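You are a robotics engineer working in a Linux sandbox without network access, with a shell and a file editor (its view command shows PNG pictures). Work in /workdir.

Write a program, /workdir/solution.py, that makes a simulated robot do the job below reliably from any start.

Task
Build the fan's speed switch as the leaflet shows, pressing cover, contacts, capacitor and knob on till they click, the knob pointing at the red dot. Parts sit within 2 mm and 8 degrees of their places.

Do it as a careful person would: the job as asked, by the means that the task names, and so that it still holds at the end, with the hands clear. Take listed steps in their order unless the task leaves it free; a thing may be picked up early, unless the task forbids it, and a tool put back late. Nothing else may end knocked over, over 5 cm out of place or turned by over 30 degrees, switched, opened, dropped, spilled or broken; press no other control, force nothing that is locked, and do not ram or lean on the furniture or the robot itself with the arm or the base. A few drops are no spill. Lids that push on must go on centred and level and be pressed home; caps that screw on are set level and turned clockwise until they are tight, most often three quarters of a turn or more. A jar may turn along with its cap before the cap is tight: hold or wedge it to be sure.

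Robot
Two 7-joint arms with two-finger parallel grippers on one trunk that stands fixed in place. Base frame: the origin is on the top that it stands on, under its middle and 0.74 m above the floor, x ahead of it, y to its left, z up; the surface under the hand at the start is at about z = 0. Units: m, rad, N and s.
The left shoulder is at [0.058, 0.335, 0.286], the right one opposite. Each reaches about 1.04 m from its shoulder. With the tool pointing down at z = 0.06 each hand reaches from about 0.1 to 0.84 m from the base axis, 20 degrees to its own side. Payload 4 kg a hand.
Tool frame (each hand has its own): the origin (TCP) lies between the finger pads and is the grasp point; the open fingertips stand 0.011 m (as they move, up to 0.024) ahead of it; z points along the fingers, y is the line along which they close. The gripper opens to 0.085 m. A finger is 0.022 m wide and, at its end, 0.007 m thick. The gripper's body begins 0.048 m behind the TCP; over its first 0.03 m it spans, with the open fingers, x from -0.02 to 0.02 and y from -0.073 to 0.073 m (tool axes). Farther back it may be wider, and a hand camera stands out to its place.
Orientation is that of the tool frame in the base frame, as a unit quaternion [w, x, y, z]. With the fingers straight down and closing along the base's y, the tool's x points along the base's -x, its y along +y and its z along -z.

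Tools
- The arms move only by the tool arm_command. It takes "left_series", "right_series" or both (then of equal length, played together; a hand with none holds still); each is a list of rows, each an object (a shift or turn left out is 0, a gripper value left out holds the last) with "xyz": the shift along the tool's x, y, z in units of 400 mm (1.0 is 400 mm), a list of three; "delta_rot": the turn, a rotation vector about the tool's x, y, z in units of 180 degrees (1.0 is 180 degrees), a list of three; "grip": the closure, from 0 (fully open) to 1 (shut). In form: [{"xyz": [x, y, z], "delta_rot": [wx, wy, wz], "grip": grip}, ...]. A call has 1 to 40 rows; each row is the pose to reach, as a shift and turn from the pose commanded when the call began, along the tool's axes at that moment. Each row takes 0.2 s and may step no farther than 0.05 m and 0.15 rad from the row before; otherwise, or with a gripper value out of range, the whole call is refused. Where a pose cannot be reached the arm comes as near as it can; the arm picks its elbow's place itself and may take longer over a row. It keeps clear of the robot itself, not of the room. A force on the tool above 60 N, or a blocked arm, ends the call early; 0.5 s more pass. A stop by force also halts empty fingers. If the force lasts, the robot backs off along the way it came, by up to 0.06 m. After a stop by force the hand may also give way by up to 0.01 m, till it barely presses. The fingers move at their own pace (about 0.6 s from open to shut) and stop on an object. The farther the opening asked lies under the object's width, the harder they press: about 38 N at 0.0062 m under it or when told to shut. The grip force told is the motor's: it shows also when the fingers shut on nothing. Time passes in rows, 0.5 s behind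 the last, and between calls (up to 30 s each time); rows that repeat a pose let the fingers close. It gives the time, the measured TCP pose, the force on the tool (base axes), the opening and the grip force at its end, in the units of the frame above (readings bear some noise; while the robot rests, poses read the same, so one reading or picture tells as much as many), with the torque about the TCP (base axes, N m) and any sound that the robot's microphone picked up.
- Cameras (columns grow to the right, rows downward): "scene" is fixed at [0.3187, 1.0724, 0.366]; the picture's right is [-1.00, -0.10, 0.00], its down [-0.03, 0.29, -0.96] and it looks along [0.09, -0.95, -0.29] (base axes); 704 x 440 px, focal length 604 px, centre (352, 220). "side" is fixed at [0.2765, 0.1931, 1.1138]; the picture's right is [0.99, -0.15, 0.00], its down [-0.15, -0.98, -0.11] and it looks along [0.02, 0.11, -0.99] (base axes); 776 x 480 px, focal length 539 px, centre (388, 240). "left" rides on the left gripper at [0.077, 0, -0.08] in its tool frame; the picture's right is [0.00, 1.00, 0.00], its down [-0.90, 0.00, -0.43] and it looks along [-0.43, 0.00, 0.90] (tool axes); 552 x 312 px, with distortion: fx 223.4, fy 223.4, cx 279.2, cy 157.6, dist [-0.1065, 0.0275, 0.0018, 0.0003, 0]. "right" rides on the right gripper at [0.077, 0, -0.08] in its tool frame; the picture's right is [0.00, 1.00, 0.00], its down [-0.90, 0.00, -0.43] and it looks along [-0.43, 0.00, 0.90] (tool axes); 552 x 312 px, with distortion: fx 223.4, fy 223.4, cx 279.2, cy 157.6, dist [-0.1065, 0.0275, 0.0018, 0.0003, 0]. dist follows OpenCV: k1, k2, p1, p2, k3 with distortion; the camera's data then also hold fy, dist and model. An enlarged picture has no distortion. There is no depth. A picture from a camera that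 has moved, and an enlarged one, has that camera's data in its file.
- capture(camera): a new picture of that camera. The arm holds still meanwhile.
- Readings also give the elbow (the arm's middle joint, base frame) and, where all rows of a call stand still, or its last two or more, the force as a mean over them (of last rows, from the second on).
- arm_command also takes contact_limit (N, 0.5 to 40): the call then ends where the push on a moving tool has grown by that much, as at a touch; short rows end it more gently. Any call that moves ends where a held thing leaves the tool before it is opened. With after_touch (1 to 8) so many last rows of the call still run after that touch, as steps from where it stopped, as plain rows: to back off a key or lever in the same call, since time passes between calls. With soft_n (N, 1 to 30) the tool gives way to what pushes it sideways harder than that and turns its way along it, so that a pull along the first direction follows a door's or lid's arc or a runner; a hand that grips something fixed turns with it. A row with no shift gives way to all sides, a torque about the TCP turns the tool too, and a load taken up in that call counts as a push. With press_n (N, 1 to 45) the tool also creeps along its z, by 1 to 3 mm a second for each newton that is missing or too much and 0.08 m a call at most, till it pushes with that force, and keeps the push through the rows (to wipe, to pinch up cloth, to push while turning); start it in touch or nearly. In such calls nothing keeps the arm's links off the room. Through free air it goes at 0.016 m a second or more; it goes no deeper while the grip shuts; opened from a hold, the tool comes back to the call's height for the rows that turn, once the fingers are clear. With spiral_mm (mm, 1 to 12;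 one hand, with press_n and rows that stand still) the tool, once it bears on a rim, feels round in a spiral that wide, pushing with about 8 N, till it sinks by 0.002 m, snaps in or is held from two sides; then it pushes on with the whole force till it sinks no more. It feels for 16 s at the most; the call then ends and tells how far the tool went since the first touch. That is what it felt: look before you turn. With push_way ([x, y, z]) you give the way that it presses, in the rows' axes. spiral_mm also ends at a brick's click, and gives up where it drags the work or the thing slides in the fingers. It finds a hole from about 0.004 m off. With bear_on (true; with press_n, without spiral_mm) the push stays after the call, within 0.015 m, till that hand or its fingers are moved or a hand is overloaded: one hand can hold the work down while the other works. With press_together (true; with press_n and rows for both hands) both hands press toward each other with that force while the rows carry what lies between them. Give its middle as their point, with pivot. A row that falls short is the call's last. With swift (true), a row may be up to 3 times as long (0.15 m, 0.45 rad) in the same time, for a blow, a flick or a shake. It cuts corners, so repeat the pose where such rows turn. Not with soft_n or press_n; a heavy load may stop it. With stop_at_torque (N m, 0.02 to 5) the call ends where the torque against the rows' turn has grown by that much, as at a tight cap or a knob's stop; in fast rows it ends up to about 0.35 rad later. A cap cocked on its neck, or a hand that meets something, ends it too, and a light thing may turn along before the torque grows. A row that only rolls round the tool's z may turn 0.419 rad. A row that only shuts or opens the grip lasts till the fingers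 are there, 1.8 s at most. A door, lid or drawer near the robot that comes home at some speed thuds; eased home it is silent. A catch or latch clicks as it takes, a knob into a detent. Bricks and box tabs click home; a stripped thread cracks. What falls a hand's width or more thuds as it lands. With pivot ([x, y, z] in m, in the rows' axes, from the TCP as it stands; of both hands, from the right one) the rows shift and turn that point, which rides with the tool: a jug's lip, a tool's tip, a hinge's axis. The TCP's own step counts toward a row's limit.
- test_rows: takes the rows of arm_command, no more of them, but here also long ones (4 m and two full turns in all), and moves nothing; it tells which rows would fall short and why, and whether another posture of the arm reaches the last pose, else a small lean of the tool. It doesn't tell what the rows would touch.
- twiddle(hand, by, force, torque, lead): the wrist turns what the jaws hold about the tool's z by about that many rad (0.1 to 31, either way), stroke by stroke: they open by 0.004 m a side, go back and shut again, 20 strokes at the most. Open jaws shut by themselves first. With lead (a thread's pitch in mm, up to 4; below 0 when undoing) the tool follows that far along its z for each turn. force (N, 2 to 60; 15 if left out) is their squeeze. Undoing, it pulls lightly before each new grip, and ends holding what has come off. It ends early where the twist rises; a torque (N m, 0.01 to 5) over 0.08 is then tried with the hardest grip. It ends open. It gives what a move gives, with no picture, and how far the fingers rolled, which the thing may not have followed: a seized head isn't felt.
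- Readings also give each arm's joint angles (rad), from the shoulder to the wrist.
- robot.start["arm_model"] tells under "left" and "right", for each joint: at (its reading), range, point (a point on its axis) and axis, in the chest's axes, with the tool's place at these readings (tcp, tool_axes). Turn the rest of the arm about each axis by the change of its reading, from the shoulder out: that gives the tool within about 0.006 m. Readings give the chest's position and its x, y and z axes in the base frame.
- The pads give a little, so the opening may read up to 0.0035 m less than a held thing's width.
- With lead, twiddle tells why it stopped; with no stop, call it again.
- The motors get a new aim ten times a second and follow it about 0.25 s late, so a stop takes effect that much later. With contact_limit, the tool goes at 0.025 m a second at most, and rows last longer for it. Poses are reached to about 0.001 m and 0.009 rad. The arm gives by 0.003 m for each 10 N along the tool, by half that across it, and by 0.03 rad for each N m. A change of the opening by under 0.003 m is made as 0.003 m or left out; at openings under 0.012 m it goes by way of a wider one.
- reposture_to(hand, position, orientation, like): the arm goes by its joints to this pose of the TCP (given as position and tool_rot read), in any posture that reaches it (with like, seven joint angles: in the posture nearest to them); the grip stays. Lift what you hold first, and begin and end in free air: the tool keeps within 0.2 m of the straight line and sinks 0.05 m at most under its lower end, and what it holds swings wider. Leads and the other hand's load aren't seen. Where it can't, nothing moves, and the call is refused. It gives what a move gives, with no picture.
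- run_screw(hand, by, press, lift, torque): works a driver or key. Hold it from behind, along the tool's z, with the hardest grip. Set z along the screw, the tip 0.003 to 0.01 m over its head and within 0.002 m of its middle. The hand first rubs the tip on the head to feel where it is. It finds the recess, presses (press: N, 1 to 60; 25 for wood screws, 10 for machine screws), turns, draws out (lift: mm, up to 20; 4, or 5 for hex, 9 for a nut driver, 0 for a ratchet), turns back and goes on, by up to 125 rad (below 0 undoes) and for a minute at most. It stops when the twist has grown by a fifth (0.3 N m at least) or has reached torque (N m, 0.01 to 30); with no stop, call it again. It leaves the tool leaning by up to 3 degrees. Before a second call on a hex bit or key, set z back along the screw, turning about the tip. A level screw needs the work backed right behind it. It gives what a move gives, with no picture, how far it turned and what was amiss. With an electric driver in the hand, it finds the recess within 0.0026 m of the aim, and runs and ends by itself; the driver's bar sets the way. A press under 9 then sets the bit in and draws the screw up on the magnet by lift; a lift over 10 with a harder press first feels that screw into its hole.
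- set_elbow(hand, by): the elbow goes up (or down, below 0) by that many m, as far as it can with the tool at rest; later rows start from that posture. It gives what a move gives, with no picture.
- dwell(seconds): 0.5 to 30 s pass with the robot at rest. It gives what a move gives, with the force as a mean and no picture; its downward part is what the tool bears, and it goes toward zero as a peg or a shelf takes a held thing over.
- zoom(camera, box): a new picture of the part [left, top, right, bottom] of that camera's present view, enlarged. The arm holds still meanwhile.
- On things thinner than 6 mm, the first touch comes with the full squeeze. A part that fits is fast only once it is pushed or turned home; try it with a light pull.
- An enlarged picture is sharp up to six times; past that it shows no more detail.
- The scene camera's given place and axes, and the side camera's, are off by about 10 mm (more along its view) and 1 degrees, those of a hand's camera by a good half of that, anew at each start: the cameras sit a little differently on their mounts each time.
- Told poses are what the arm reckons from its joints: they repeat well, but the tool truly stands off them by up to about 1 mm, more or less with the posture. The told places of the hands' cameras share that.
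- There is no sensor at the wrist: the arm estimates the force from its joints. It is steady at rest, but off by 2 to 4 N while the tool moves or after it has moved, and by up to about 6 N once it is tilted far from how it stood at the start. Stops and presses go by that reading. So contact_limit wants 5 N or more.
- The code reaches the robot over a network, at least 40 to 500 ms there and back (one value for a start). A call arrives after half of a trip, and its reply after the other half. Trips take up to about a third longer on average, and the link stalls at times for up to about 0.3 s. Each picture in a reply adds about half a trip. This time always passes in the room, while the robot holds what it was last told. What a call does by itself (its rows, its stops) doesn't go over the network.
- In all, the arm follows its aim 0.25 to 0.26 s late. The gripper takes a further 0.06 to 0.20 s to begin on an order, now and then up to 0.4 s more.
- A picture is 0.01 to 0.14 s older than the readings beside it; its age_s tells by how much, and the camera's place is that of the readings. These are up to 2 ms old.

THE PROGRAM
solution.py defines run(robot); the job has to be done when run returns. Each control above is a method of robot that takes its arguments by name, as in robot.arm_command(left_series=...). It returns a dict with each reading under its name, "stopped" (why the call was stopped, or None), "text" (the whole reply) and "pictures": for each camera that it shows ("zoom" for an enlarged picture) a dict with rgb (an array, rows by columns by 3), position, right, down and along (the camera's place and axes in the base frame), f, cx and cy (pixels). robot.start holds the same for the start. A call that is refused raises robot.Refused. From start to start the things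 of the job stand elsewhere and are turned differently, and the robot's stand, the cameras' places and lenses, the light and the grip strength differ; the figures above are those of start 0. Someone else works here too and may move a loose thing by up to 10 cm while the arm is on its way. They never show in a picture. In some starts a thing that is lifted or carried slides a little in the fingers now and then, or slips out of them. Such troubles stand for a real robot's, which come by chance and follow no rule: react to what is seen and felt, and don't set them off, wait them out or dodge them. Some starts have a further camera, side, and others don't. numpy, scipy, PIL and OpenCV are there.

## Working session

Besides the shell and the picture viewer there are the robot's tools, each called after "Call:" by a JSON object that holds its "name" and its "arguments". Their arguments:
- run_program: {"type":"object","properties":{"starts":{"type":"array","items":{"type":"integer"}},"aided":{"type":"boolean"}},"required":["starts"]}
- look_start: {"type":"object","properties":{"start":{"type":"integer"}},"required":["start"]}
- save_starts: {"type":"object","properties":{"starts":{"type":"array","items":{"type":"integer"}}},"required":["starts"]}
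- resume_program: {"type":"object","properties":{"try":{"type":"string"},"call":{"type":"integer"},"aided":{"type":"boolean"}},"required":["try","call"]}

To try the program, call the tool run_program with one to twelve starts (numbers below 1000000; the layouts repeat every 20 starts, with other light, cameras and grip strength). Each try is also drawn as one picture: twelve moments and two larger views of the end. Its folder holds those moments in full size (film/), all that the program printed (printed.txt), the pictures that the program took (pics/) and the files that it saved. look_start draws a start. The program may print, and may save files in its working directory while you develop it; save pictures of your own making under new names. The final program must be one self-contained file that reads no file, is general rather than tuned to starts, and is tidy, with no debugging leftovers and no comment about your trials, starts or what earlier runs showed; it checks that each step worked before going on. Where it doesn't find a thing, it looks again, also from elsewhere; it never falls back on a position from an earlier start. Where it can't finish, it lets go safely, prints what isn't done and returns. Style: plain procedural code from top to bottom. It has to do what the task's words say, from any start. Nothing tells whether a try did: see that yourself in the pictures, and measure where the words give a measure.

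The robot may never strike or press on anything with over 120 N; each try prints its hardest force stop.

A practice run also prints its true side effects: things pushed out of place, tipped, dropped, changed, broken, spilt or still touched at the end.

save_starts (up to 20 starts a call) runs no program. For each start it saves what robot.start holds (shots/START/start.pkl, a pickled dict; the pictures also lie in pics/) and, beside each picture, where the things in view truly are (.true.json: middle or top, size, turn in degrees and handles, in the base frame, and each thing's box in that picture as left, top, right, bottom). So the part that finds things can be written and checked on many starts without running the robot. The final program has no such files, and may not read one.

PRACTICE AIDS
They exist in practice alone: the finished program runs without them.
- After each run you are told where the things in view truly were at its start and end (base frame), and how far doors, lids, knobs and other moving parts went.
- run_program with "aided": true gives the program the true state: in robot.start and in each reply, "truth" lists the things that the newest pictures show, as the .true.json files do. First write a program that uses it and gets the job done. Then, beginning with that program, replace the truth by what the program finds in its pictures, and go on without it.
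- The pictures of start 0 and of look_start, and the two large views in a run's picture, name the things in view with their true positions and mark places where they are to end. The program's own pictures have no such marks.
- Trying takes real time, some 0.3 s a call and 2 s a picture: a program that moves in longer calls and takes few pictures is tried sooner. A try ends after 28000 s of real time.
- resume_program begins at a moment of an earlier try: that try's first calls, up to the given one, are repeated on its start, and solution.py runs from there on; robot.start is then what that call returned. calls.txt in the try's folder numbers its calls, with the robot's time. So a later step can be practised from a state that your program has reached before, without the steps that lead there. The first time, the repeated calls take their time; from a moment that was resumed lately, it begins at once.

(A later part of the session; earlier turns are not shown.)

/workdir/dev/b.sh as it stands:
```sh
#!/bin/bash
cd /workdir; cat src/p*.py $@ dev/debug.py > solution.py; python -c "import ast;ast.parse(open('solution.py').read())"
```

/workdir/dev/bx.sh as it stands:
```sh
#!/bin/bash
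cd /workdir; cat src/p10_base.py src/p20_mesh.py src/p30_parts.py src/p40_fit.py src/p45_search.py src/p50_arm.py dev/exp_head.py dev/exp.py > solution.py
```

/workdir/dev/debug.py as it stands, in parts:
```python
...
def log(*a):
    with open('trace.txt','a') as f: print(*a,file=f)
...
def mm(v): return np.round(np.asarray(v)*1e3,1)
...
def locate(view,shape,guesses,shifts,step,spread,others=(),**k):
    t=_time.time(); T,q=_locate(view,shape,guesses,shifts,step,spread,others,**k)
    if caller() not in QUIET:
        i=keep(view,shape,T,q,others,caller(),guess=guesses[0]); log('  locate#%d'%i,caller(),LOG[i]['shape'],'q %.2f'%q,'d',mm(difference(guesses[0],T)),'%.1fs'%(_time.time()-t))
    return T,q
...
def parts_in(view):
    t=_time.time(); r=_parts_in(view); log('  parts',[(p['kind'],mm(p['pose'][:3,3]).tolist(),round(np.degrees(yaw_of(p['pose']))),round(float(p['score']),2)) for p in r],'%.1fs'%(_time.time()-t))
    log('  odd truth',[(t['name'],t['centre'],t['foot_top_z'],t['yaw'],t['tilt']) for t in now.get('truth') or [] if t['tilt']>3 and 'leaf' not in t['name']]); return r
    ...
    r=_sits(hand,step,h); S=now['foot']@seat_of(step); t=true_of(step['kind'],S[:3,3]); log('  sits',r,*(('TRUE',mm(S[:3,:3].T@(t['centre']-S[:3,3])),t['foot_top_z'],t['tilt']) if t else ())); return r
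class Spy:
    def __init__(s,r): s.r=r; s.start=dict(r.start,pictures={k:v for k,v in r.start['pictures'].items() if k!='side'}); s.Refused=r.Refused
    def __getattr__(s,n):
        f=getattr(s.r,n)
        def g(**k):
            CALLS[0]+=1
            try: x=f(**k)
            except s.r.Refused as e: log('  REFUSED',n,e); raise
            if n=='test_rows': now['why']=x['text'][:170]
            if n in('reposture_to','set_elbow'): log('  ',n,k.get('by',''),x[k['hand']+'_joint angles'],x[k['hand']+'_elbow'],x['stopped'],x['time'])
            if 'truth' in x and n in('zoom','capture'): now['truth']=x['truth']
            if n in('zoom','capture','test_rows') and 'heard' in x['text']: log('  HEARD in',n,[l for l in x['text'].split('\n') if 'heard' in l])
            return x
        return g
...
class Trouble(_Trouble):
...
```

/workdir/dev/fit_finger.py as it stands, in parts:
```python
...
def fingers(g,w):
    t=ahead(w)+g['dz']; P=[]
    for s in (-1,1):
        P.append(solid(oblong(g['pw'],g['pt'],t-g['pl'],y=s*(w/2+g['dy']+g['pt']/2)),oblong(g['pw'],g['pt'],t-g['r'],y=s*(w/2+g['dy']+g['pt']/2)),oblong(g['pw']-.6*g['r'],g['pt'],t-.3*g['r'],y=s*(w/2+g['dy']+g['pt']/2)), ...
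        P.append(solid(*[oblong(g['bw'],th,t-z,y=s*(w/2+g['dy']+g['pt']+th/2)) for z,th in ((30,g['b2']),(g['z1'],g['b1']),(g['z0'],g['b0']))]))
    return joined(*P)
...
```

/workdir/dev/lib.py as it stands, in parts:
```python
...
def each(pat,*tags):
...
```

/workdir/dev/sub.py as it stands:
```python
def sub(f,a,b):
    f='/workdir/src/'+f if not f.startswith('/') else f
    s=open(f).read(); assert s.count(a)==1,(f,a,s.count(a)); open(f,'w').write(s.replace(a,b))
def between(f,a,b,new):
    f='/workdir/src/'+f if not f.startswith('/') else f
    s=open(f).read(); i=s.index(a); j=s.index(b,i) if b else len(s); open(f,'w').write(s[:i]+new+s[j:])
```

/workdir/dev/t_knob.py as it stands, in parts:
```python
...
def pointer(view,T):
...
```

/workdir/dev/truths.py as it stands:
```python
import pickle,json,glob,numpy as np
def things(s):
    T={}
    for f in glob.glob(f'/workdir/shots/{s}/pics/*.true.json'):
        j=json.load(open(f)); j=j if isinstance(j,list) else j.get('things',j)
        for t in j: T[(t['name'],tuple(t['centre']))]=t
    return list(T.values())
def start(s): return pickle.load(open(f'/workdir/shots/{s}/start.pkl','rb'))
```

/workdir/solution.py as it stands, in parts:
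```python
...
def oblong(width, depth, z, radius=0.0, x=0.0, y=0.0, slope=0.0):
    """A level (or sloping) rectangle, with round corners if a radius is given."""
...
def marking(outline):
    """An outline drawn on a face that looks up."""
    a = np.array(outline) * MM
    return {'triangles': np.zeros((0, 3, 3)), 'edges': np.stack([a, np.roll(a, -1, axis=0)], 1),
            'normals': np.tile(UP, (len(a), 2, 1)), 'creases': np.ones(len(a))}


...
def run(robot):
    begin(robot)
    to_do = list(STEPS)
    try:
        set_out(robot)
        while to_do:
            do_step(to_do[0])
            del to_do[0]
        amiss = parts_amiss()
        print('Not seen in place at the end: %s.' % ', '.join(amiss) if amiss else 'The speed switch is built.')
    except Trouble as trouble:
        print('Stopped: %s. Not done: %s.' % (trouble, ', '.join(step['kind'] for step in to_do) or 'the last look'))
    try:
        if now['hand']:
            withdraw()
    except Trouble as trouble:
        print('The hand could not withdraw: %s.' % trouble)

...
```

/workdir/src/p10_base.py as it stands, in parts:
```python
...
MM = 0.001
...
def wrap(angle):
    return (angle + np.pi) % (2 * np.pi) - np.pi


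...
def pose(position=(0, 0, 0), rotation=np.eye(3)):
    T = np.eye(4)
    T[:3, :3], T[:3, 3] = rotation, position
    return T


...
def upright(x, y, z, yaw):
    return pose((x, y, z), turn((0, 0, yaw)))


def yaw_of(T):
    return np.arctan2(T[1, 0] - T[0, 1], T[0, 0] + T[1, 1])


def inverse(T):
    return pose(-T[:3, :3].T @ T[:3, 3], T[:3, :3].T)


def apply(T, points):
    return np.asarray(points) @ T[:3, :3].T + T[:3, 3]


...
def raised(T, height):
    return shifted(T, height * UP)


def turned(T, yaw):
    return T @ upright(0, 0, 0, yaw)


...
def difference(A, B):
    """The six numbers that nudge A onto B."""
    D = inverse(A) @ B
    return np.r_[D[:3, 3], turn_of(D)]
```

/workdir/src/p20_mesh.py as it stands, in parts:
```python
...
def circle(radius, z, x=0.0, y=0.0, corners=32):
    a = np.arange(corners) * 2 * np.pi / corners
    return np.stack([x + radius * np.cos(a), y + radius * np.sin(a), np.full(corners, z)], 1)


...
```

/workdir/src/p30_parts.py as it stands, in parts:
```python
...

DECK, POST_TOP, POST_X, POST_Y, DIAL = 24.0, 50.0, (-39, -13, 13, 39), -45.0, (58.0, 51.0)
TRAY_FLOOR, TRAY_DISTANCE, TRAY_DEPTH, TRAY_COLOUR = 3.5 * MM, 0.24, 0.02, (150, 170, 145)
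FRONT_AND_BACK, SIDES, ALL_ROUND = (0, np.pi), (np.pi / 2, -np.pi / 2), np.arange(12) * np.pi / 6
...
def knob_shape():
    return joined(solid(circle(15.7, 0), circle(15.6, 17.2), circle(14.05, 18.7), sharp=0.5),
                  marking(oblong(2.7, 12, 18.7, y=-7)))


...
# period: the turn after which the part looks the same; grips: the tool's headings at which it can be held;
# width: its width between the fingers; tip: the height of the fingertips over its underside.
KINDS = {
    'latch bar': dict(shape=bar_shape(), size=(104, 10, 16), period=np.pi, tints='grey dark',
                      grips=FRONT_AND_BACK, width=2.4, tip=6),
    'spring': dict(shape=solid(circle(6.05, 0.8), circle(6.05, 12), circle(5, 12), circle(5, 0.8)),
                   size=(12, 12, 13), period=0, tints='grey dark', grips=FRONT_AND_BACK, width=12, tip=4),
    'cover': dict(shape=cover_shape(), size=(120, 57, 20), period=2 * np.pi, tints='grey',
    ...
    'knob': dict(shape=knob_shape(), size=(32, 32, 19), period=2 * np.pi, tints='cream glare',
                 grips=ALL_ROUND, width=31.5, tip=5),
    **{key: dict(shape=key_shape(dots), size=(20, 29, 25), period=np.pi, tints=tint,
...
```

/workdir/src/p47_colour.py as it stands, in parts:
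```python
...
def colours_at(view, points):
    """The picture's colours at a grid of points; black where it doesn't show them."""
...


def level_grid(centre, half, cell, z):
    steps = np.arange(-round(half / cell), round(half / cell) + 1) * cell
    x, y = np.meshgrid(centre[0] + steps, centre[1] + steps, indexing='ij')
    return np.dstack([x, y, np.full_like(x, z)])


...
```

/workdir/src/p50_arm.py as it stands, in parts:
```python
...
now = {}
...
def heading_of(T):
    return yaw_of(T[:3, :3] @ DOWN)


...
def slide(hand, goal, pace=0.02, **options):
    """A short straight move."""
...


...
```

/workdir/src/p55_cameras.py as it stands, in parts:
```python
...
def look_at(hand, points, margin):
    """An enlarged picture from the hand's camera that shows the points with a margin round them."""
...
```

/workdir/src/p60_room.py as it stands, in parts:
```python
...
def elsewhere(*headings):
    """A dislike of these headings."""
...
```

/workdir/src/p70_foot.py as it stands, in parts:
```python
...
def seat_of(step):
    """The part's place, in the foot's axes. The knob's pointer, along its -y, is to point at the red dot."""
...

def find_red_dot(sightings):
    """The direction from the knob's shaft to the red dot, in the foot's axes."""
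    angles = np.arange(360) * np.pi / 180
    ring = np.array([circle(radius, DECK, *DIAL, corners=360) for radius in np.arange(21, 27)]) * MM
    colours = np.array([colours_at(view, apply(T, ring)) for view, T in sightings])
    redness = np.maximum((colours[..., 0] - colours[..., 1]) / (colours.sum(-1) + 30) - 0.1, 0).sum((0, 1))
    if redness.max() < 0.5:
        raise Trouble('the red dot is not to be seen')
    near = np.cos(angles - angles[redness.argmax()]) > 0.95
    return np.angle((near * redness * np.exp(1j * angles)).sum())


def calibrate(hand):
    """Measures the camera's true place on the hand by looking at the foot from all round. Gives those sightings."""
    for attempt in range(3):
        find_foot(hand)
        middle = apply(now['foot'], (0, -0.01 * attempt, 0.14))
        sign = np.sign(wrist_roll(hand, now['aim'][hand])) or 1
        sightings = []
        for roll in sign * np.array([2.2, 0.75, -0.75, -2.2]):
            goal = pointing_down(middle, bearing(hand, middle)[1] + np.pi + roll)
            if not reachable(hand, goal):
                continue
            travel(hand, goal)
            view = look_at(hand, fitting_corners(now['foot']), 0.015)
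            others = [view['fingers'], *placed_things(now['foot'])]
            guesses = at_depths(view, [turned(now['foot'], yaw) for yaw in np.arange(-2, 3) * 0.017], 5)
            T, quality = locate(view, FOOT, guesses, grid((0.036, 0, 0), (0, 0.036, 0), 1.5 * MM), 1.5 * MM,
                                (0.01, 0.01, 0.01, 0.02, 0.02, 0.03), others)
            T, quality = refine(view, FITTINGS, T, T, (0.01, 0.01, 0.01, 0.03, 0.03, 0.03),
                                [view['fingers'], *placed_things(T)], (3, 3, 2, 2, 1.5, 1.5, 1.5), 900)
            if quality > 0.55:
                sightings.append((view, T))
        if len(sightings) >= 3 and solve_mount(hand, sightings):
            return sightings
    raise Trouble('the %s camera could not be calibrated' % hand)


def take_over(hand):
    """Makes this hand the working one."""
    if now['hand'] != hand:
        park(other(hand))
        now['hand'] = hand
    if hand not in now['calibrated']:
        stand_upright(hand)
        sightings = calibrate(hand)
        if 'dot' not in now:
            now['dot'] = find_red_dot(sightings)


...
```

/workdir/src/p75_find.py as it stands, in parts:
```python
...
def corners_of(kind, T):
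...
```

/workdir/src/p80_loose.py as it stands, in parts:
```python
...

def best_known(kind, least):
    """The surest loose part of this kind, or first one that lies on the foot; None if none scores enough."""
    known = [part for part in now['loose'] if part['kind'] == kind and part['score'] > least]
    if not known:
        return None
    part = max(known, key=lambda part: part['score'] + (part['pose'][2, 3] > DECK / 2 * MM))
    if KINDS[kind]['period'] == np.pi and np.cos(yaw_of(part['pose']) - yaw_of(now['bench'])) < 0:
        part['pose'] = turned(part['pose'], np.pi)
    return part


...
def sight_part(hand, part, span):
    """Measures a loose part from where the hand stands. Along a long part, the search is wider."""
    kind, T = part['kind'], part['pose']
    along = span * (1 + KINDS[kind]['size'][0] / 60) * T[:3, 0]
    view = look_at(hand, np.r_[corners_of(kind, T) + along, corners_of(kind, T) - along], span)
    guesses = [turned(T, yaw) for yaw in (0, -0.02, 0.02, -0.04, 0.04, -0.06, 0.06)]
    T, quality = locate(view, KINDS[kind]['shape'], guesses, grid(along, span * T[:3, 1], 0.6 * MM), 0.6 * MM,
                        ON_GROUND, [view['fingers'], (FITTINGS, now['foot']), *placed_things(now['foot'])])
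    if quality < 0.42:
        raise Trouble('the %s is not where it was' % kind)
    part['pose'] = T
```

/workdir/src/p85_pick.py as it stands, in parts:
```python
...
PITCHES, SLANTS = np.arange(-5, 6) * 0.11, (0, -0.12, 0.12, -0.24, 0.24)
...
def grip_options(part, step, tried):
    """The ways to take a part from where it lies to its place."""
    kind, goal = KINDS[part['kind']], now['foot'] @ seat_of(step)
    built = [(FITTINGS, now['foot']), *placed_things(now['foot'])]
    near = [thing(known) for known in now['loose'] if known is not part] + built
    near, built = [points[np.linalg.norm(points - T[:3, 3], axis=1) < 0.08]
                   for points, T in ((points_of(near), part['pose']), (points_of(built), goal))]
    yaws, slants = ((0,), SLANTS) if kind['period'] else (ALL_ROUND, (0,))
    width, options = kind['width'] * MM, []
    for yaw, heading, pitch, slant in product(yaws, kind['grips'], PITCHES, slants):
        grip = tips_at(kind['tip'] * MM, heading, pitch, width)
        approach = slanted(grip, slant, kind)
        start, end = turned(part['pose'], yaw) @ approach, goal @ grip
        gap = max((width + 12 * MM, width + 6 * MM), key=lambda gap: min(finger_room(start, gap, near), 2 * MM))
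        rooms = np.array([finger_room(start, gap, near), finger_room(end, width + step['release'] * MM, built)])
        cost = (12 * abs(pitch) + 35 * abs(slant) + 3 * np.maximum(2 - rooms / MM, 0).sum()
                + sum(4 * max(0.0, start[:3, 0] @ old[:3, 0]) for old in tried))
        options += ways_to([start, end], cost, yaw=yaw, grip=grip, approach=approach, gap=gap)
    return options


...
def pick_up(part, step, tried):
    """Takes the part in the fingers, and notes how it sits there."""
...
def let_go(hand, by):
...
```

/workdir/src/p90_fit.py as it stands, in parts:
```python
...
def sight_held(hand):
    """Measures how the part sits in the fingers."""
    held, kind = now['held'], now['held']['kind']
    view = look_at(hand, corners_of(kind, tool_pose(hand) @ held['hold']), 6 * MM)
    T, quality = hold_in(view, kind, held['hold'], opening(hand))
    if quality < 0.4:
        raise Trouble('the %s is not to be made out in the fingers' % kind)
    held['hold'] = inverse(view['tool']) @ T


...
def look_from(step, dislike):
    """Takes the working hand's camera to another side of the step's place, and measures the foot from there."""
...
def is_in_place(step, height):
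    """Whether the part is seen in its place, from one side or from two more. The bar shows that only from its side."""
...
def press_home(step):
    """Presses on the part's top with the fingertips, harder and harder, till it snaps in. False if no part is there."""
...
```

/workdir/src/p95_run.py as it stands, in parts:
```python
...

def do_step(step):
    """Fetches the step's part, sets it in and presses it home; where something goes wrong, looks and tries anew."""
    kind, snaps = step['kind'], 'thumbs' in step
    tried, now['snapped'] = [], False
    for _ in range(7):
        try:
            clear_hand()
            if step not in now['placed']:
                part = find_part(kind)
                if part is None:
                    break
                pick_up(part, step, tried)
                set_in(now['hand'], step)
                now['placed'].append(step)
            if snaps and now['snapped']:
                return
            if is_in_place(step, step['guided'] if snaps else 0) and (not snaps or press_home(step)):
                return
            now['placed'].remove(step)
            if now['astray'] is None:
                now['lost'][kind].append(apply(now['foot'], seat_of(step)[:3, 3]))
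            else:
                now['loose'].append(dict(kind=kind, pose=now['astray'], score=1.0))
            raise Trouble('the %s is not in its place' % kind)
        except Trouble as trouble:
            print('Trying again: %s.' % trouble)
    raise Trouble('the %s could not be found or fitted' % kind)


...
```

```bash
cd /workdir; cat src/p75_find.py; sed -n 1,60p src/p60_room.py; sed -n 86,110p src/p60_room.py; cat dev/sub.py
```

```text
# ---------------------------------------------------------------- finding the loose parts

ON_GROUND = (3 * MM, 3 * MM, 0.3 * MM, 0.001, 0.001, 0.05)


def corners_of(kind, T):
    width, depth, height = KINDS[kind]['size']
    return box_corners(T, width, depth, 0, height)


def thing(part):
    return KINDS[part['kind']]['shape'], part['pose']


def wanted(kind):
    """How many parts of this kind have yet to go on the foot."""
    return sum(step['kind'] == kind for step in STEPS if step not in now['placed'])


def tint_agreement(view, mask, part, blind):
    """How well the mask of its tints fills a part's outline and ends there (0 to 1)."""
    away = distance_to(silhouette(view, [thing(part)])) * MOSAIC_CELL
    inside, outside = away == 0, (away > 2 * MM) & (away < 5 * MM) & ~blind
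    overhang = distance_to(mask | blind)[inside].max() * MOSAIC_CELL
    if not outside.any() or blind[inside].mean() > 0.15 or overhang > 9.5 * MM:
        return 0.0
    return min(1.0, mask[inside].mean() / 0.55) * (1 - mask[outside].mean())


def ground_level(view, tints, patch):
    """The height of what a patch of a mosaic lies on: a tray, the table or the foot. None for anything else."""
    away = distance_to(patch) * MOSAIC_CELL
    ring = (away > 1 * MM) & (away < 8 * MM)
    middle = on_plane(view, np.argwhere(patch).mean(0)[::-1], DECK * MM)
    on_foot = abs(apply(inverse(now['foot']), middle)[:2]).max() < 0.1
    levels = {'green': TRAY_FLOOR, 'wood': 0.0, **({'teal': DECK * MM} if on_foot else {})}
    tint = max(levels, key=lambda tint: tints[tint][ring].sum())
    return levels[tint] if tints[tint][ring].mean() > 0.25 else None


def patches(mask):
    """The patches of a mask that are wider than mere fringes."""
    for operation, size in ((cv2.MORPH_CLOSE, 5), (cv2.MORPH_OPEN, 7)):
        disc = cv2.getStructuringElement(cv2.MORPH_ELLIPSE, (size, size))
        mask = cv2.morphologyEx(mask.astype(np.uint8), operation, disc)
    count, labels, stats, _ = cv2.connectedComponentsWithStats(mask)
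    return [labels == i for i in range(1, count) if stats[i, cv2.CC_STAT_AREA] > 100]


def fit_patch(view, kind, patch, level):
    """Poses of a part of this kind on a patch, with their qualities."""
    if level is None:
        return []
    shape, size, period = [KINDS[kind][key] for key in ('shape', 'size', 'period')]
    spots = on_plane(view, np.argwhere(patch)[:, ::-1], level + size[2] / 2 * MM)[:, :2]
    middle = (spots.min(0) + spots.max(0)) / 2
    share = patch.sum() / max(1, silhouette(view, [(shape, upright(*middle, level, 0))]).sum())
    if not 0.2 < share < 4:
        return []
    span = np.maximum(np.ptp(spots, axis=0) - min(size[:2]) * MM, 0) / 2 + 6 * MM
    if max(size) > 100:
        span = np.minimum(span, 20 * MM)
    yaws = np.linspace(0, period, int(period * max(size[:2]) / 1.8) + 1, endpoint=False)
    guesses, shifts = [upright(*middle, level, yaw) for yaw in yaws], grid((span[0], 0, 0), (0, span[1], 0), 1.2 * MM)
    return fits_of(view, shape, guesses, shifts, 1.2 * MM, ON_GROUND, [view['fingers']], 12 if max(size) > 100 else 4)


def parts_in(view):
    """The loose parts that a mosaic shows, the surest first."""
    built = [(FITTINGS, now['foot']), *placed_things(now['foot'])]
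    blind = (distance_to(silhouette(view, [view['fingers'], *built])) < 5) | ~view['shown']
    tints, candidates, parts = tint_masks(view), [], []
    for kind in filter(wanted, KINDS):
        mask = np.any([tints[tint] for tint in KINDS[kind]['tints'].split()], 0) & ~blind
        for patch in patches(mask):
            for T, quality in fit_patch(view, kind, patch, ground_level(view, tints, patch)):
                if quality > 0.35 and in_picture(view, project(view, corners_of(kind, T))[0], 0).all():
                    part = {'kind': kind, 'pose': T}
                    candidates.append({**part, 'score': quality * tint_agreement(view, mask, part, blind)})
    for part in sorted(candidates, key=lambda part: -part['score']):
        outline, taken = silhouette(view, [thing(part)]), silhouette(view, map(thing, parts))
        if (part['score'] > 0.36 and (outline & taken).sum() < 0.4 * outline.sum()
                and sum(known['kind'] == part['kind'] for known in parts) < wanted(part['kind'])):
            parts.append(part)
    return parts


# ---------------------------------------------------------------- room for the arms

def has_room(hand):
    """Whether the arm stands in front of the work. Behind it, the wall and its shelf leave the elbow no room."""
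    return depth_on_bench(now['base'][hand]) < 0


def camera_room(T):
    """The distance from the hand's camera to the nearest of the robot's three columns."""
    return np.linalg.norm(np.array([(0, 0), *now['base'].values()]) - apply(T, CAMERA_BODY)[:2], axis=1).min()


def within_reach(hand, T):
    """A first test of a pose: the arm's stretch, the wrist's roll, and room for the camera and the elbow."""
    return (0.249 < stretch(hand, T) < 0.725 and abs(wrist_roll(hand, T)) < 2.75 and camera_room(T) > 0.09
            and near_shelf(upright_elbow(hand, T)) < 0.04)


def near_leaflet(T):
    """How deep the hand reaches into the space that is left to the leaflet, which leans back behind the foot."""
    corners = apply(inverse(now['bench']) @ T, [(0.105, 0, -0.06), (0, 0.06, 0.01), (0, -0.06, 0.01)])
    x, y, z = corners.T
    return max(0.0, np.minimum(y - 0.15 - 0.7 * z, 0.3 - abs(x)).max())


def forearm_room(hand, T):
    """The distance from the other arm's column to this arm, seen from above."""
    return np.linalg.norm(np.linspace(now['base'][hand], wrist_of(T)[:2], 30) - now['base'][other(hand)], axis=1).min()


def crowding(hand, T):
    """A cost for coming near to the leaflet, the shelf or the robot's columns."""
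    return (near_leaflet(T) / (2 * MM) + max(0.0, near_shelf(upright_elbow(hand, T))) / (6 * MM)
            + max(0.0, 0.145 - camera_room(T)) / (10 * MM) + max(0.0, 0.11 - forearm_room(hand, T)) / (3 * MM))


def effort(hand, start, goal):
    """A measure of how long a move takes."""
    return max(np.linalg.norm(goal[:2, 3] - start[:2, 3]) / 0.25, abs(wrist_roll(hand, goal) - wrist_roll(hand, start)))


def draw_in(hand):
    """Takes the tool from its start to just ahead of its shoulder. An elbow that stands aside is kept from rising."""
    start, inward = now['aim'][hand], 1 if hand == 'right' else -1
    wrist = now['reading'][hand + '_joint angles'][6]
    heading = heading_of(start) - bearing(hand, start[:3, 3])[1] + inward * (0.17 + np.clip(wrist, -2, 2) - wrist)
    goal = pointing_down((*around(hand, WAITING_REACH, inward * 0.17), WAITING_HEIGHT), heading)
    if elbow_aside(hand) < 0.08:
        slide(hand, goal, 0.03)
        return
    height = now['reading'][hand + '_elbow'][2]
    for T in line(start, goal):
        if slide(hand, T, 0.04, contact_limit=20):
            raise Trouble('the %s arm met something on its way in' % hand)
        if now['reading'][hand + '_elbow'][2] > height + 0.008:
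            move_elbow(hand, height)


def go_over(hand, place, height=0.17, gap=None, dislike=lambda heading: 0):
    """Brings the hand's camera over a place, with a heading that isn't disliked."""
    options = []
    for shift in grid((0.12, 0, 0), (0, 0.12, 0), 0.03):
        for heading in yaw_of(now['foot']) + ALL_ROUND:
            T = pointing_down((*(place[:2] + shift[:2]), height), heading)
            if within_reach(hand, T) and not near_leaflet(T):
                ahead, aside = T[:2, :2].T @ shift[:2]
                cost = np.hypot(ahead - 0.02, 0.6 * aside) / 0.02 + effort(hand, now['aim'][hand], T)
                options.append((cost + crowding(hand, T) + 8 * dislike(heading), T))
    options.sort(key=lambda option: option[0])
    for _, T in options[:4] + options[4::12]:
        if reachable(hand, T):
            travel(hand, T, gap)
            return
    raise Trouble('the %s arm finds no place to look from' % hand)


def elsewhere(*headings):
    """A dislike of these headings."""
    return lambda heading: sum((1 + np.cos(heading - old)) ** 2 / 2 for old in headings)
def sub(f,a,b):
    f='/workdir/src/'+f if not f.startswith('/') else f
    s=open(f).read(); assert s.count(a)==1,(f,a,s.count(a)); open(f,'w').write(s.replace(a,b))
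def between(f,a,b,new):
    f='/workdir/src/'+f if not f.startswith('/') else f
    s=open(f).read(); i=s.index(a); j=s.index(b,i) if b else len(s); open(f,'w').write(s[:i]+new+s[j:])
```

```bash
cd /workdir; cp -r src dev/src_before_037; python - <<'E'
exec(open('dev/sub.py').read())
sub('p30_parts.py',"grips=ALL_ROUND, width=31.5, tip=5)","grips=ALL_ROUND + np.pi / 12, width=31, tip=5)")
sub('p30_parts.py',"""# width: its width between the fingers; tip: the height of the fingertips over its underside.
""","""# width: its width between the fingers; tip: the height of the fingertips over its underside.
# The knob has twelve facets, and is held by two of them: held by its corners, it would roll in the fingers.
""")
sub('p47_colour.py','''def level_grid(''','''def toward_red(sightings, centre, radii):
    """The direction of a red mark at these radii round a centre, in the sighted thing's axes. None if there is none."""
    rings = np.array([circle(radius, centre[2], *centre[:2], corners=360) for radius in radii]) * MM
    colours = np.array([colours_at(view, apply(T, rings)) for view, T in sightings])
    redness = (colours[..., 0] - colours[..., 1]) / (colours.sum(-1) + 30)
    redness = np.maximum(redness - max(0.0, np.median(redness)), 0).mean((0, 1))
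    weights = np.maximum(redness - redness.max() / 2, 0)
    return np.angle(weights @ np.exp(1j * np.radians(np.arange(360)))) if redness.max() > 0.05 else None


def pointer_turn(view, T):
    """By how much the red pointer shows the knob to be turned from the pose T. None if it isn't seen."""
    direction = toward_red([(view, T)], (0, 0, 19), range(6, 13))
    return None if direction is None else wrap(direction + np.pi / 2)


def pointed(view, kind, T):
    """A part's fitted pose. The knob's outline doesn't show its turn, so that is taken from its pointer."""
    return turned(T, pointer_turn(view, T) or 0) if kind == 'knob' else T


def level_grid(''')
between('p70_foot.py','def find_red_dot','def calibrate','')
sub('p70_foot.py',"""        if 'dot' not in now:
            now['dot'] = find_red_dot(sightings)
""","""        if 'dot' not in now:
            now['dot'] = find_red_dot(sightings)
""")
sub('p70_foot.py','def calibrate(','''def find_red_dot(sightings):
    """The direction from the knob's shaft to the red dot, in the foot's axes."""
    direction = toward_red(sightings, (*DIAL, DECK), range(21, 27))
    if direction is None:
        raise Trouble('the red dot is not to be seen')
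    return direction


def calibrate(''')
sub('p75_find.py',"part = {'kind': kind, 'pose': T}","part = {'kind': kind, 'pose': pointed(view, kind, T)}")
sub('p80_loose.py',"    part['pose'] = T\n","    part['pose'] = pointed(view, kind, T)\n")
sub('p90_fit.py',"held['hold'] = inverse(view['tool']) @ T","held['hold'] = inverse(view['tool']) @ pointed(view, kind, T)")
sub('p85_pick.py',"""    yaws, slants = ((0,), SLANTS) if kind['period'] else (ALL_ROUND, (0,))
""","""    yaws = (0,) if kind['period'] else ALL_ROUND
    slants = SLANTS if kind['period'] and not lies_on_foot(part) else (0,)
""")
sub('p80_loose.py',"part['score'] + (part['pose'][2, 3] > DECK / 2 * MM))","part['score'] + lies_on_foot(part))")
sub('p80_loose.py','def best_known(','''def lies_on_foot(part):
    return part['pose'][2, 3] > DECK / 2 * MM


def best_known(''')
s=open('src/p90_fit.py').read()
s+='''

def sight_knob(step):
    """The knob's pose on its shaft, turned as its pointer shows. Where that is hidden, looks from other sides."""
    hand, headings = now['hand'], []
    for _ in range(3):
        look_from(step, elsewhere(*headings))
        seat = now['foot'] @ seat_of(step)
        view = look_at(hand, corners_of('knob', seat), 8 * MM)
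        T, quality = locate(view, KINDS['knob']['shape'], [raised(seat, z * MM) for z in range(step['guided'])],
                            np.zeros((1, 3)), 0.5 * MM, (0.3 * MM, 0.3 * MM, 1 * MM, 0.001, 0.001, 0.001),
                            [view['fingers']])
        if quality > 0.42 and pointer_turn(view, T) is not None:
            return pointed(view, 'knob', T)
        headings.append(heading_of(now['aim'][hand]))
    raise Trouble("the knob's pointer is not to be seen")


def aim_knob(step):
    """Checks that the knob points at the red dot. If it doesn't, turns it there on its shaft, and looks again."""
    for _ in range(3):
        knob = dict(kind='knob', pose=sight_knob(step))
        if abs(difference(now['foot'] @ seat_of(step), knob['pose'])[5]) < 0.05:
            return
        pick_up(knob, step, [])
        hand, hold = now['hand'], now['held']['hold']
        goal = upright(*(now['aim'][hand] @ hold)[:3, 3], yaw_of(now['foot'] @ seat_of(step))) @ inverse(hold)
        slide(hand, goal, touching=True, stop_at_torque=0.4)
        let_go(hand, step['release'] * MM)
    raise Trouble('the knob does not point at the red dot')
'''
open('src/p90_fit.py','w').write(s)
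between('p95_run.py',"            if snaps and now['snapped']:","            now['placed'].remove(step)","""            if make_fast(step):
                return
""")
sub('p95_run.py',"""    kind, snaps = step['kind'], 'thumbs' in step
    tried, now['snapped'] = [], False
""","""    kind, tried, now['snapped'] = step['kind'], [], False
""")
sub('p95_run.py','def do_step(','''def make_fast(step):
    """Checks the part that was set in, and presses it home if it is to snap. False if it isn't in its place."""
    if 'thumbs' not in step:
        return is_in_place(step, 0)
    if not now['snapped']:
        if not is_in_place(step, step['guided']):
            return False
        if step['kind'] == 'knob':
            aim_knob(step)
        if not now['snapped'] and not press_home(step):
            return False
    if step['kind'] == 'knob':
        aim_knob(step)
    return True


def do_step(''')
E
cat > dev/t_knob3.py <<'E'
exec(open('/workdir/dev/lib.py').read())
now['dot']=-np.pi/2
E={}; dots={}
for run,i,l in each('024_* 025_* 028_* 032_* 033_* 034_*','sight_part','sight_held','sits_right','calibrate'):
    if l['tag']=='calibrate':
        if l['q']>.5: dots.setdefault(run,[]).append(toward_red([(l['view'],l['T'])],(*DIAL,DECK),range(21,27)))
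        continue
    if l['name']!='knob' or l['q']<.42: continue
    a=pointer_turn(l['view'],l['T']); E.setdefault(l['tag'],[]).append(np.nan if a is None else np.degrees(a))
for k,v in E.items(): print(k,len(v),np.sort(np.round(v,1))[[0,1,2,3,4,len(v)//2,-8,-7,-6,-5,-4,-3,-2,-1]])
d=np.array([np.nan if a is None else np.degrees(a) for v in dots.values() for a in v]); print(len(d),np.sort(d)[[0,1,2,3,len(d)//2,-4,-3,-2,-1]])
E
OMP_NUM_THREADS=1 python dev/t_knob3.py
```

```text
sight_part 83 [-2.7 -2.7 -2.4 -0.7 -0.6 -0.1  1.2  1.5  2.   2.   2.4  2.4  2.7  3.8]
sits_right 164 [-1.2 -1.1 -1.1 -1.1 -1.1 -0.1  1.6  2.1  3.4  5.2  9.8  9.9 10.1 10.4]
sight_held 23 [-0.3 -0.3 -0.2 -0.2 -0.1  0.1  0.3  0.3  0.4  0.7  1.2  1.3  1.8  6.3]
244 [-92.151 -91.849 -91.83  -91.778 -90.062 -88.887 -88.792 -88.741 -88.486]
```

```bash
cd /workdir; cat > dev/t_knob3.py <<'E'
exec(open('/workdir/dev/lib.py').read())
E={}
for run,i,l in each('024_* 025_* 028_* 032_* 033_* 034_*','sight_part','sight_held','sits_right'):
    if l['name']!='knob' or l['q']<.42 or run[-3:] in('463','475'): continue
    for z in (18.5,18.7,18.85,19):
      for rr in (range(6,13),range(8,13)):
        a=toward_red([(l['view'],l['T'])],(0,0,z),rr); E.setdefault((z,rr,l['tag']),[]).append(np.nan if a is None else np.degrees(a+np.pi/2))
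for k,v in sorted(E.items(),key=lambda kv:(kv[0][2],kv[0][0])): print(k,len(v),'rms %.2f max %.1f'%(np.sqrt(np.mean(np.square(v))),np.abs(v).max()))
n=0
for run,i,l in each('033_* 034_*','mosaic'):
    now.update(foot=l['foot'],bench=l['bench'],placed=l['placed'],dot=-np.pi/2)
    v=l['view']
    global_wanted=wanted
    wanted=lambda k:int(k=='knob')
    for p in parts_in(v): print(run[-3:],round(np.degrees(yaw_of(p['pose'])),1),'%.2f'%p['score'],np.round(np.degrees(pointer_turn(v,p['pose']) or np.nan),1),end=' | ')
E
OMP_NUM_THREADS=1 python dev/t_knob3.py
```

```text
(18.5, range(6, 13), 'sight_held') 21 rms 0.79 max 2.1
(18.5, range(8, 13), 'sight_held') 21 rms 0.73 max 1.9
(18.7, range(6, 13), 'sight_held') 21 rms 0.39 max 1.2
(18.7, range(8, 13), 'sight_held') 21 rms 0.41 max 1.0
(18.85, range(6, 13), 'sight_held') 21 rms 0.35 max 1.2
(18.85, range(8, 13), 'sight_held') 21 rms 0.44 max 1.6
(19, range(6, 13), 'sight_held') 21 rms 0.60 max 1.8
(19, range(8, 13), 'sight_held') 21 rms 0.68 max 2.3
(18.5, range(6, 13), 'sight_part') 79 rms 0.59 max 1.5
(18.5, range(8, 13), 'sight_part') 79 rms 0.54 max 1.5
(18.7, range(6, 13), 'sight_part') 79 rms 0.50 max 2.4
(18.7, range(8, 13), 'sight_part') 79 rms 0.51 max 2.4
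(18.85, range(6, 13), 'sight_part') 79 rms 0.70 max 3.1
(18.85, range(8, 13), 'sight_part') 79 rms 0.71 max 3.1
(19, range(6, 13), 'sight_part') 79 rms 1.00 max 3.8
(19, range(8, 13), 'sight_part') 79 rms 1.00 max 3.8
(18.5, range(6, 13), 'sits_right') 156 rms 0.66 max 2.4
(18.5, range(8, 13), 'sits_right') 156 rms 0.59 max 2.2
(18.7, range(6, 13), 'sits_right') 156 rms 0.27 max 1.3
(18.7, range(8, 13), 'sits_right') 156 rms 0.25 max 1.2
(18.85, range(6, 13), 'sits_right') 156 rms 0.28 max 1.0
(18.85, range(8, 13), 'sits_right') 156 rms 0.30 max 1.0
(19, range(6, 13), 'sits_right') 156 rms 0.56 max 1.4
(19, range(8, 13), 'sits_right') 156 rms 0.57 max 1.4
445 -134.5 0.59 0.0 | 446 -134.7 0.65 -0.0 | 459 -88.4 0.64 -0.0 | 461 -90.3 0.64 0.0 | 462 -137.1 0.61 0.0 | 464 -90.1 0.52 0.0 | 467 -129.9 0.68 -0.0 | 474 -93.2 0.71 0.0 | 477 -90.2 0.59 -0.0 | 478 -46.5 0.68 0.0 | 460 -134.9 0.71 -0.0 | 460 -145.2 0.77 -0.0 | 463 -135.5 0.72 0.0 | 463 -135.5 0.72 0.0 | 465 -134.4 0.62 -0.0 | 465 -134.9 0.61 -0.0 | 466 -132.0 0.61 0.0 | 468 -135.4 0.70 0.0 | 469 -138.2 0.68 0.0 | 470 -142.1 0.70 -0.0 | 471 -134.9 0.65 -0.0 | 472 -131.4 0.66 -0.0 | 473 -135.0 0.58 0.0 | 475 -137.6 0.64 -0.0 | 476 -132.3 0.64 -0.0 | 
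```

```bash
cd /workdir; python - <<'E'
exec(open('dev/sub.py').read())
sub('p47_colour.py',"(0, 0, 19), range(6, 13)","(0, 0, KNOB_TOP), range(6, 13)")
sub('p30_parts.py',"circle(14.05, 18.7), sharp=0.5),\n                  marking(oblong(2.7, 12, 18.7, y=-7)))","circle(14.05, KNOB_TOP), sharp=0.5),\n                  marking(oblong(2.7, 12, KNOB_TOP, y=-7)))")
sub('p30_parts.py',"DECK, POST_TOP, POST_X, POST_Y, DIAL = 24.0, 50.0, (-39, -13, 13, 39), -45.0, (58.0, 51.0)","DECK, POST_TOP, POST_X, POST_Y, DIAL, KNOB_TOP = 24.0, 50.0, (-39, -13, 13, 39), -45.0, (58.0, 51.0), 18.7")
s=open('dev/debug.py').read()
s=s.replace("class Spy:","""_sk=sight_knob
def sight_knob(step):
    T=_sk(step); d=difference(now['foot']@seat_of(step),T); log('  knob off %.1f deg'%np.degrees(d[5]),mm(d[:3])); return T
class Spy:""")
open('dev/debug.py','w').write(s)
E
cat > dev/x_knob.py <<'E'

# test: put the knob on 13 degrees off, and after the press turn it 20 degrees off the other way
_set_in=set_in
def set_in(hand,step):
    d=now['dot']; now['dot']=d+0.23
    try: _set_in(hand,step)
    finally: now['dot']=d
_press_home=press_home
def press_home(step):
    r=_press_home(step)
    d=now['dot']; now['dot']=d-0.35
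    try: aim_knob(step)
    finally: now['dot']=d
    return r
E
dev/b.sh dev/x_knob.py; sed -i "s/    to_do = list(STEPS)/    to_do = STEPS[len(now['placed']):]/" solution.py; echo "RESUME='/workdir/runs/034_start475/state14.pkl'" >> solution.py
```

```text
(no output)
```

Call:
{"name": "resume_program", "arguments": {"try": "034_start475", "call": 304}}

```text
start 475: the program ran to its end; ended at 694 s after 124 calls; force stops 0; side effects: none; picture: runs/037_start475/film.png
truly, at the start (base frame, m): weighted fan foot middle [0.358, 0.215, 0.025], turned -136.0 degrees; key spring middle [0.549, 0.464, 0.011], turned -138.0 degrees; red switch key middle [0.526, 0.359, 0.017], turned -138.0 degrees; key spring middle [0.516, 0.434, 0.011], turned -138.0 degrees; white switch key middle [0.591, 0.418, 0.017], turned -138.0 degrees; key spring middle [0.484, 0.405, 0.011], turned -138.0 degrees; yellow switch key middle [0.493, 0.329, 0.017], turned -138.0 degrees; key spring middle [0.451, 0.375, 0.011], turned -138.0 degrees; blue switch key middle [0.558, 0.388, 0.017], turned -138.0 degrees; latch bar middle [0.59, 0.32, 0.012], turned -138.0 degrees; contact block middle [0.231, 0.102, 0.016], turned -137.0 degrees; contact block middle [0.19, 0.064, 0.016], turned -137.0 degrees; contact block middle [0.149, 0.026, 0.016], turned -137.0 degrees; switch cover middle [0.28, -0.033, 0.014], turned -137.0 degrees; capacitor middle [0.26, 0.053, 0.019], turned -137.0 degrees; timer knob middle [0.196, -0.007, 0.013], turned -137.0 degrees
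truly, at the end (base frame, m): weighted fan foot middle [0.356, 0.215, 0.025], turned -137.0 degrees; red switch key middle [0.355, 0.274, 0.05], turned -137.0 degrees; white switch key middle [0.335, 0.256, 0.05], turned -137.0 degrees; yellow switch key middle [0.317, 0.238, 0.05], turned -137.0 degrees; blue switch key middle [0.298, 0.221, 0.05], turned -137.0 degrees; contact block middle [0.336, 0.18, 0.036], turned -137.0 degrees; contact block middle [0.374, 0.215, 0.036], turned -138.0 degrees; contact block middle [0.355, 0.197, 0.036], turned -137.0 degrees; switch cover middle [0.332, 0.241, 0.034], turned -137.0 degrees; capacitor middle [0.431, 0.217, 0.039], turned -137.0 degrees; timer knob middle [0.349, 0.137, 0.034], turned -140.0 degrees; key tray middle [0.549, 0.366, 0.006], turned -138.0 degrees; switch leaflet middle [0.604, 0.011, 0.133], turned -137.0 degrees; contact tray middle [0.239, 0.011, 0.006], turned -137.0 degrees
Trying again: the knob does not point at the red dot.
The speed switch is built.
```

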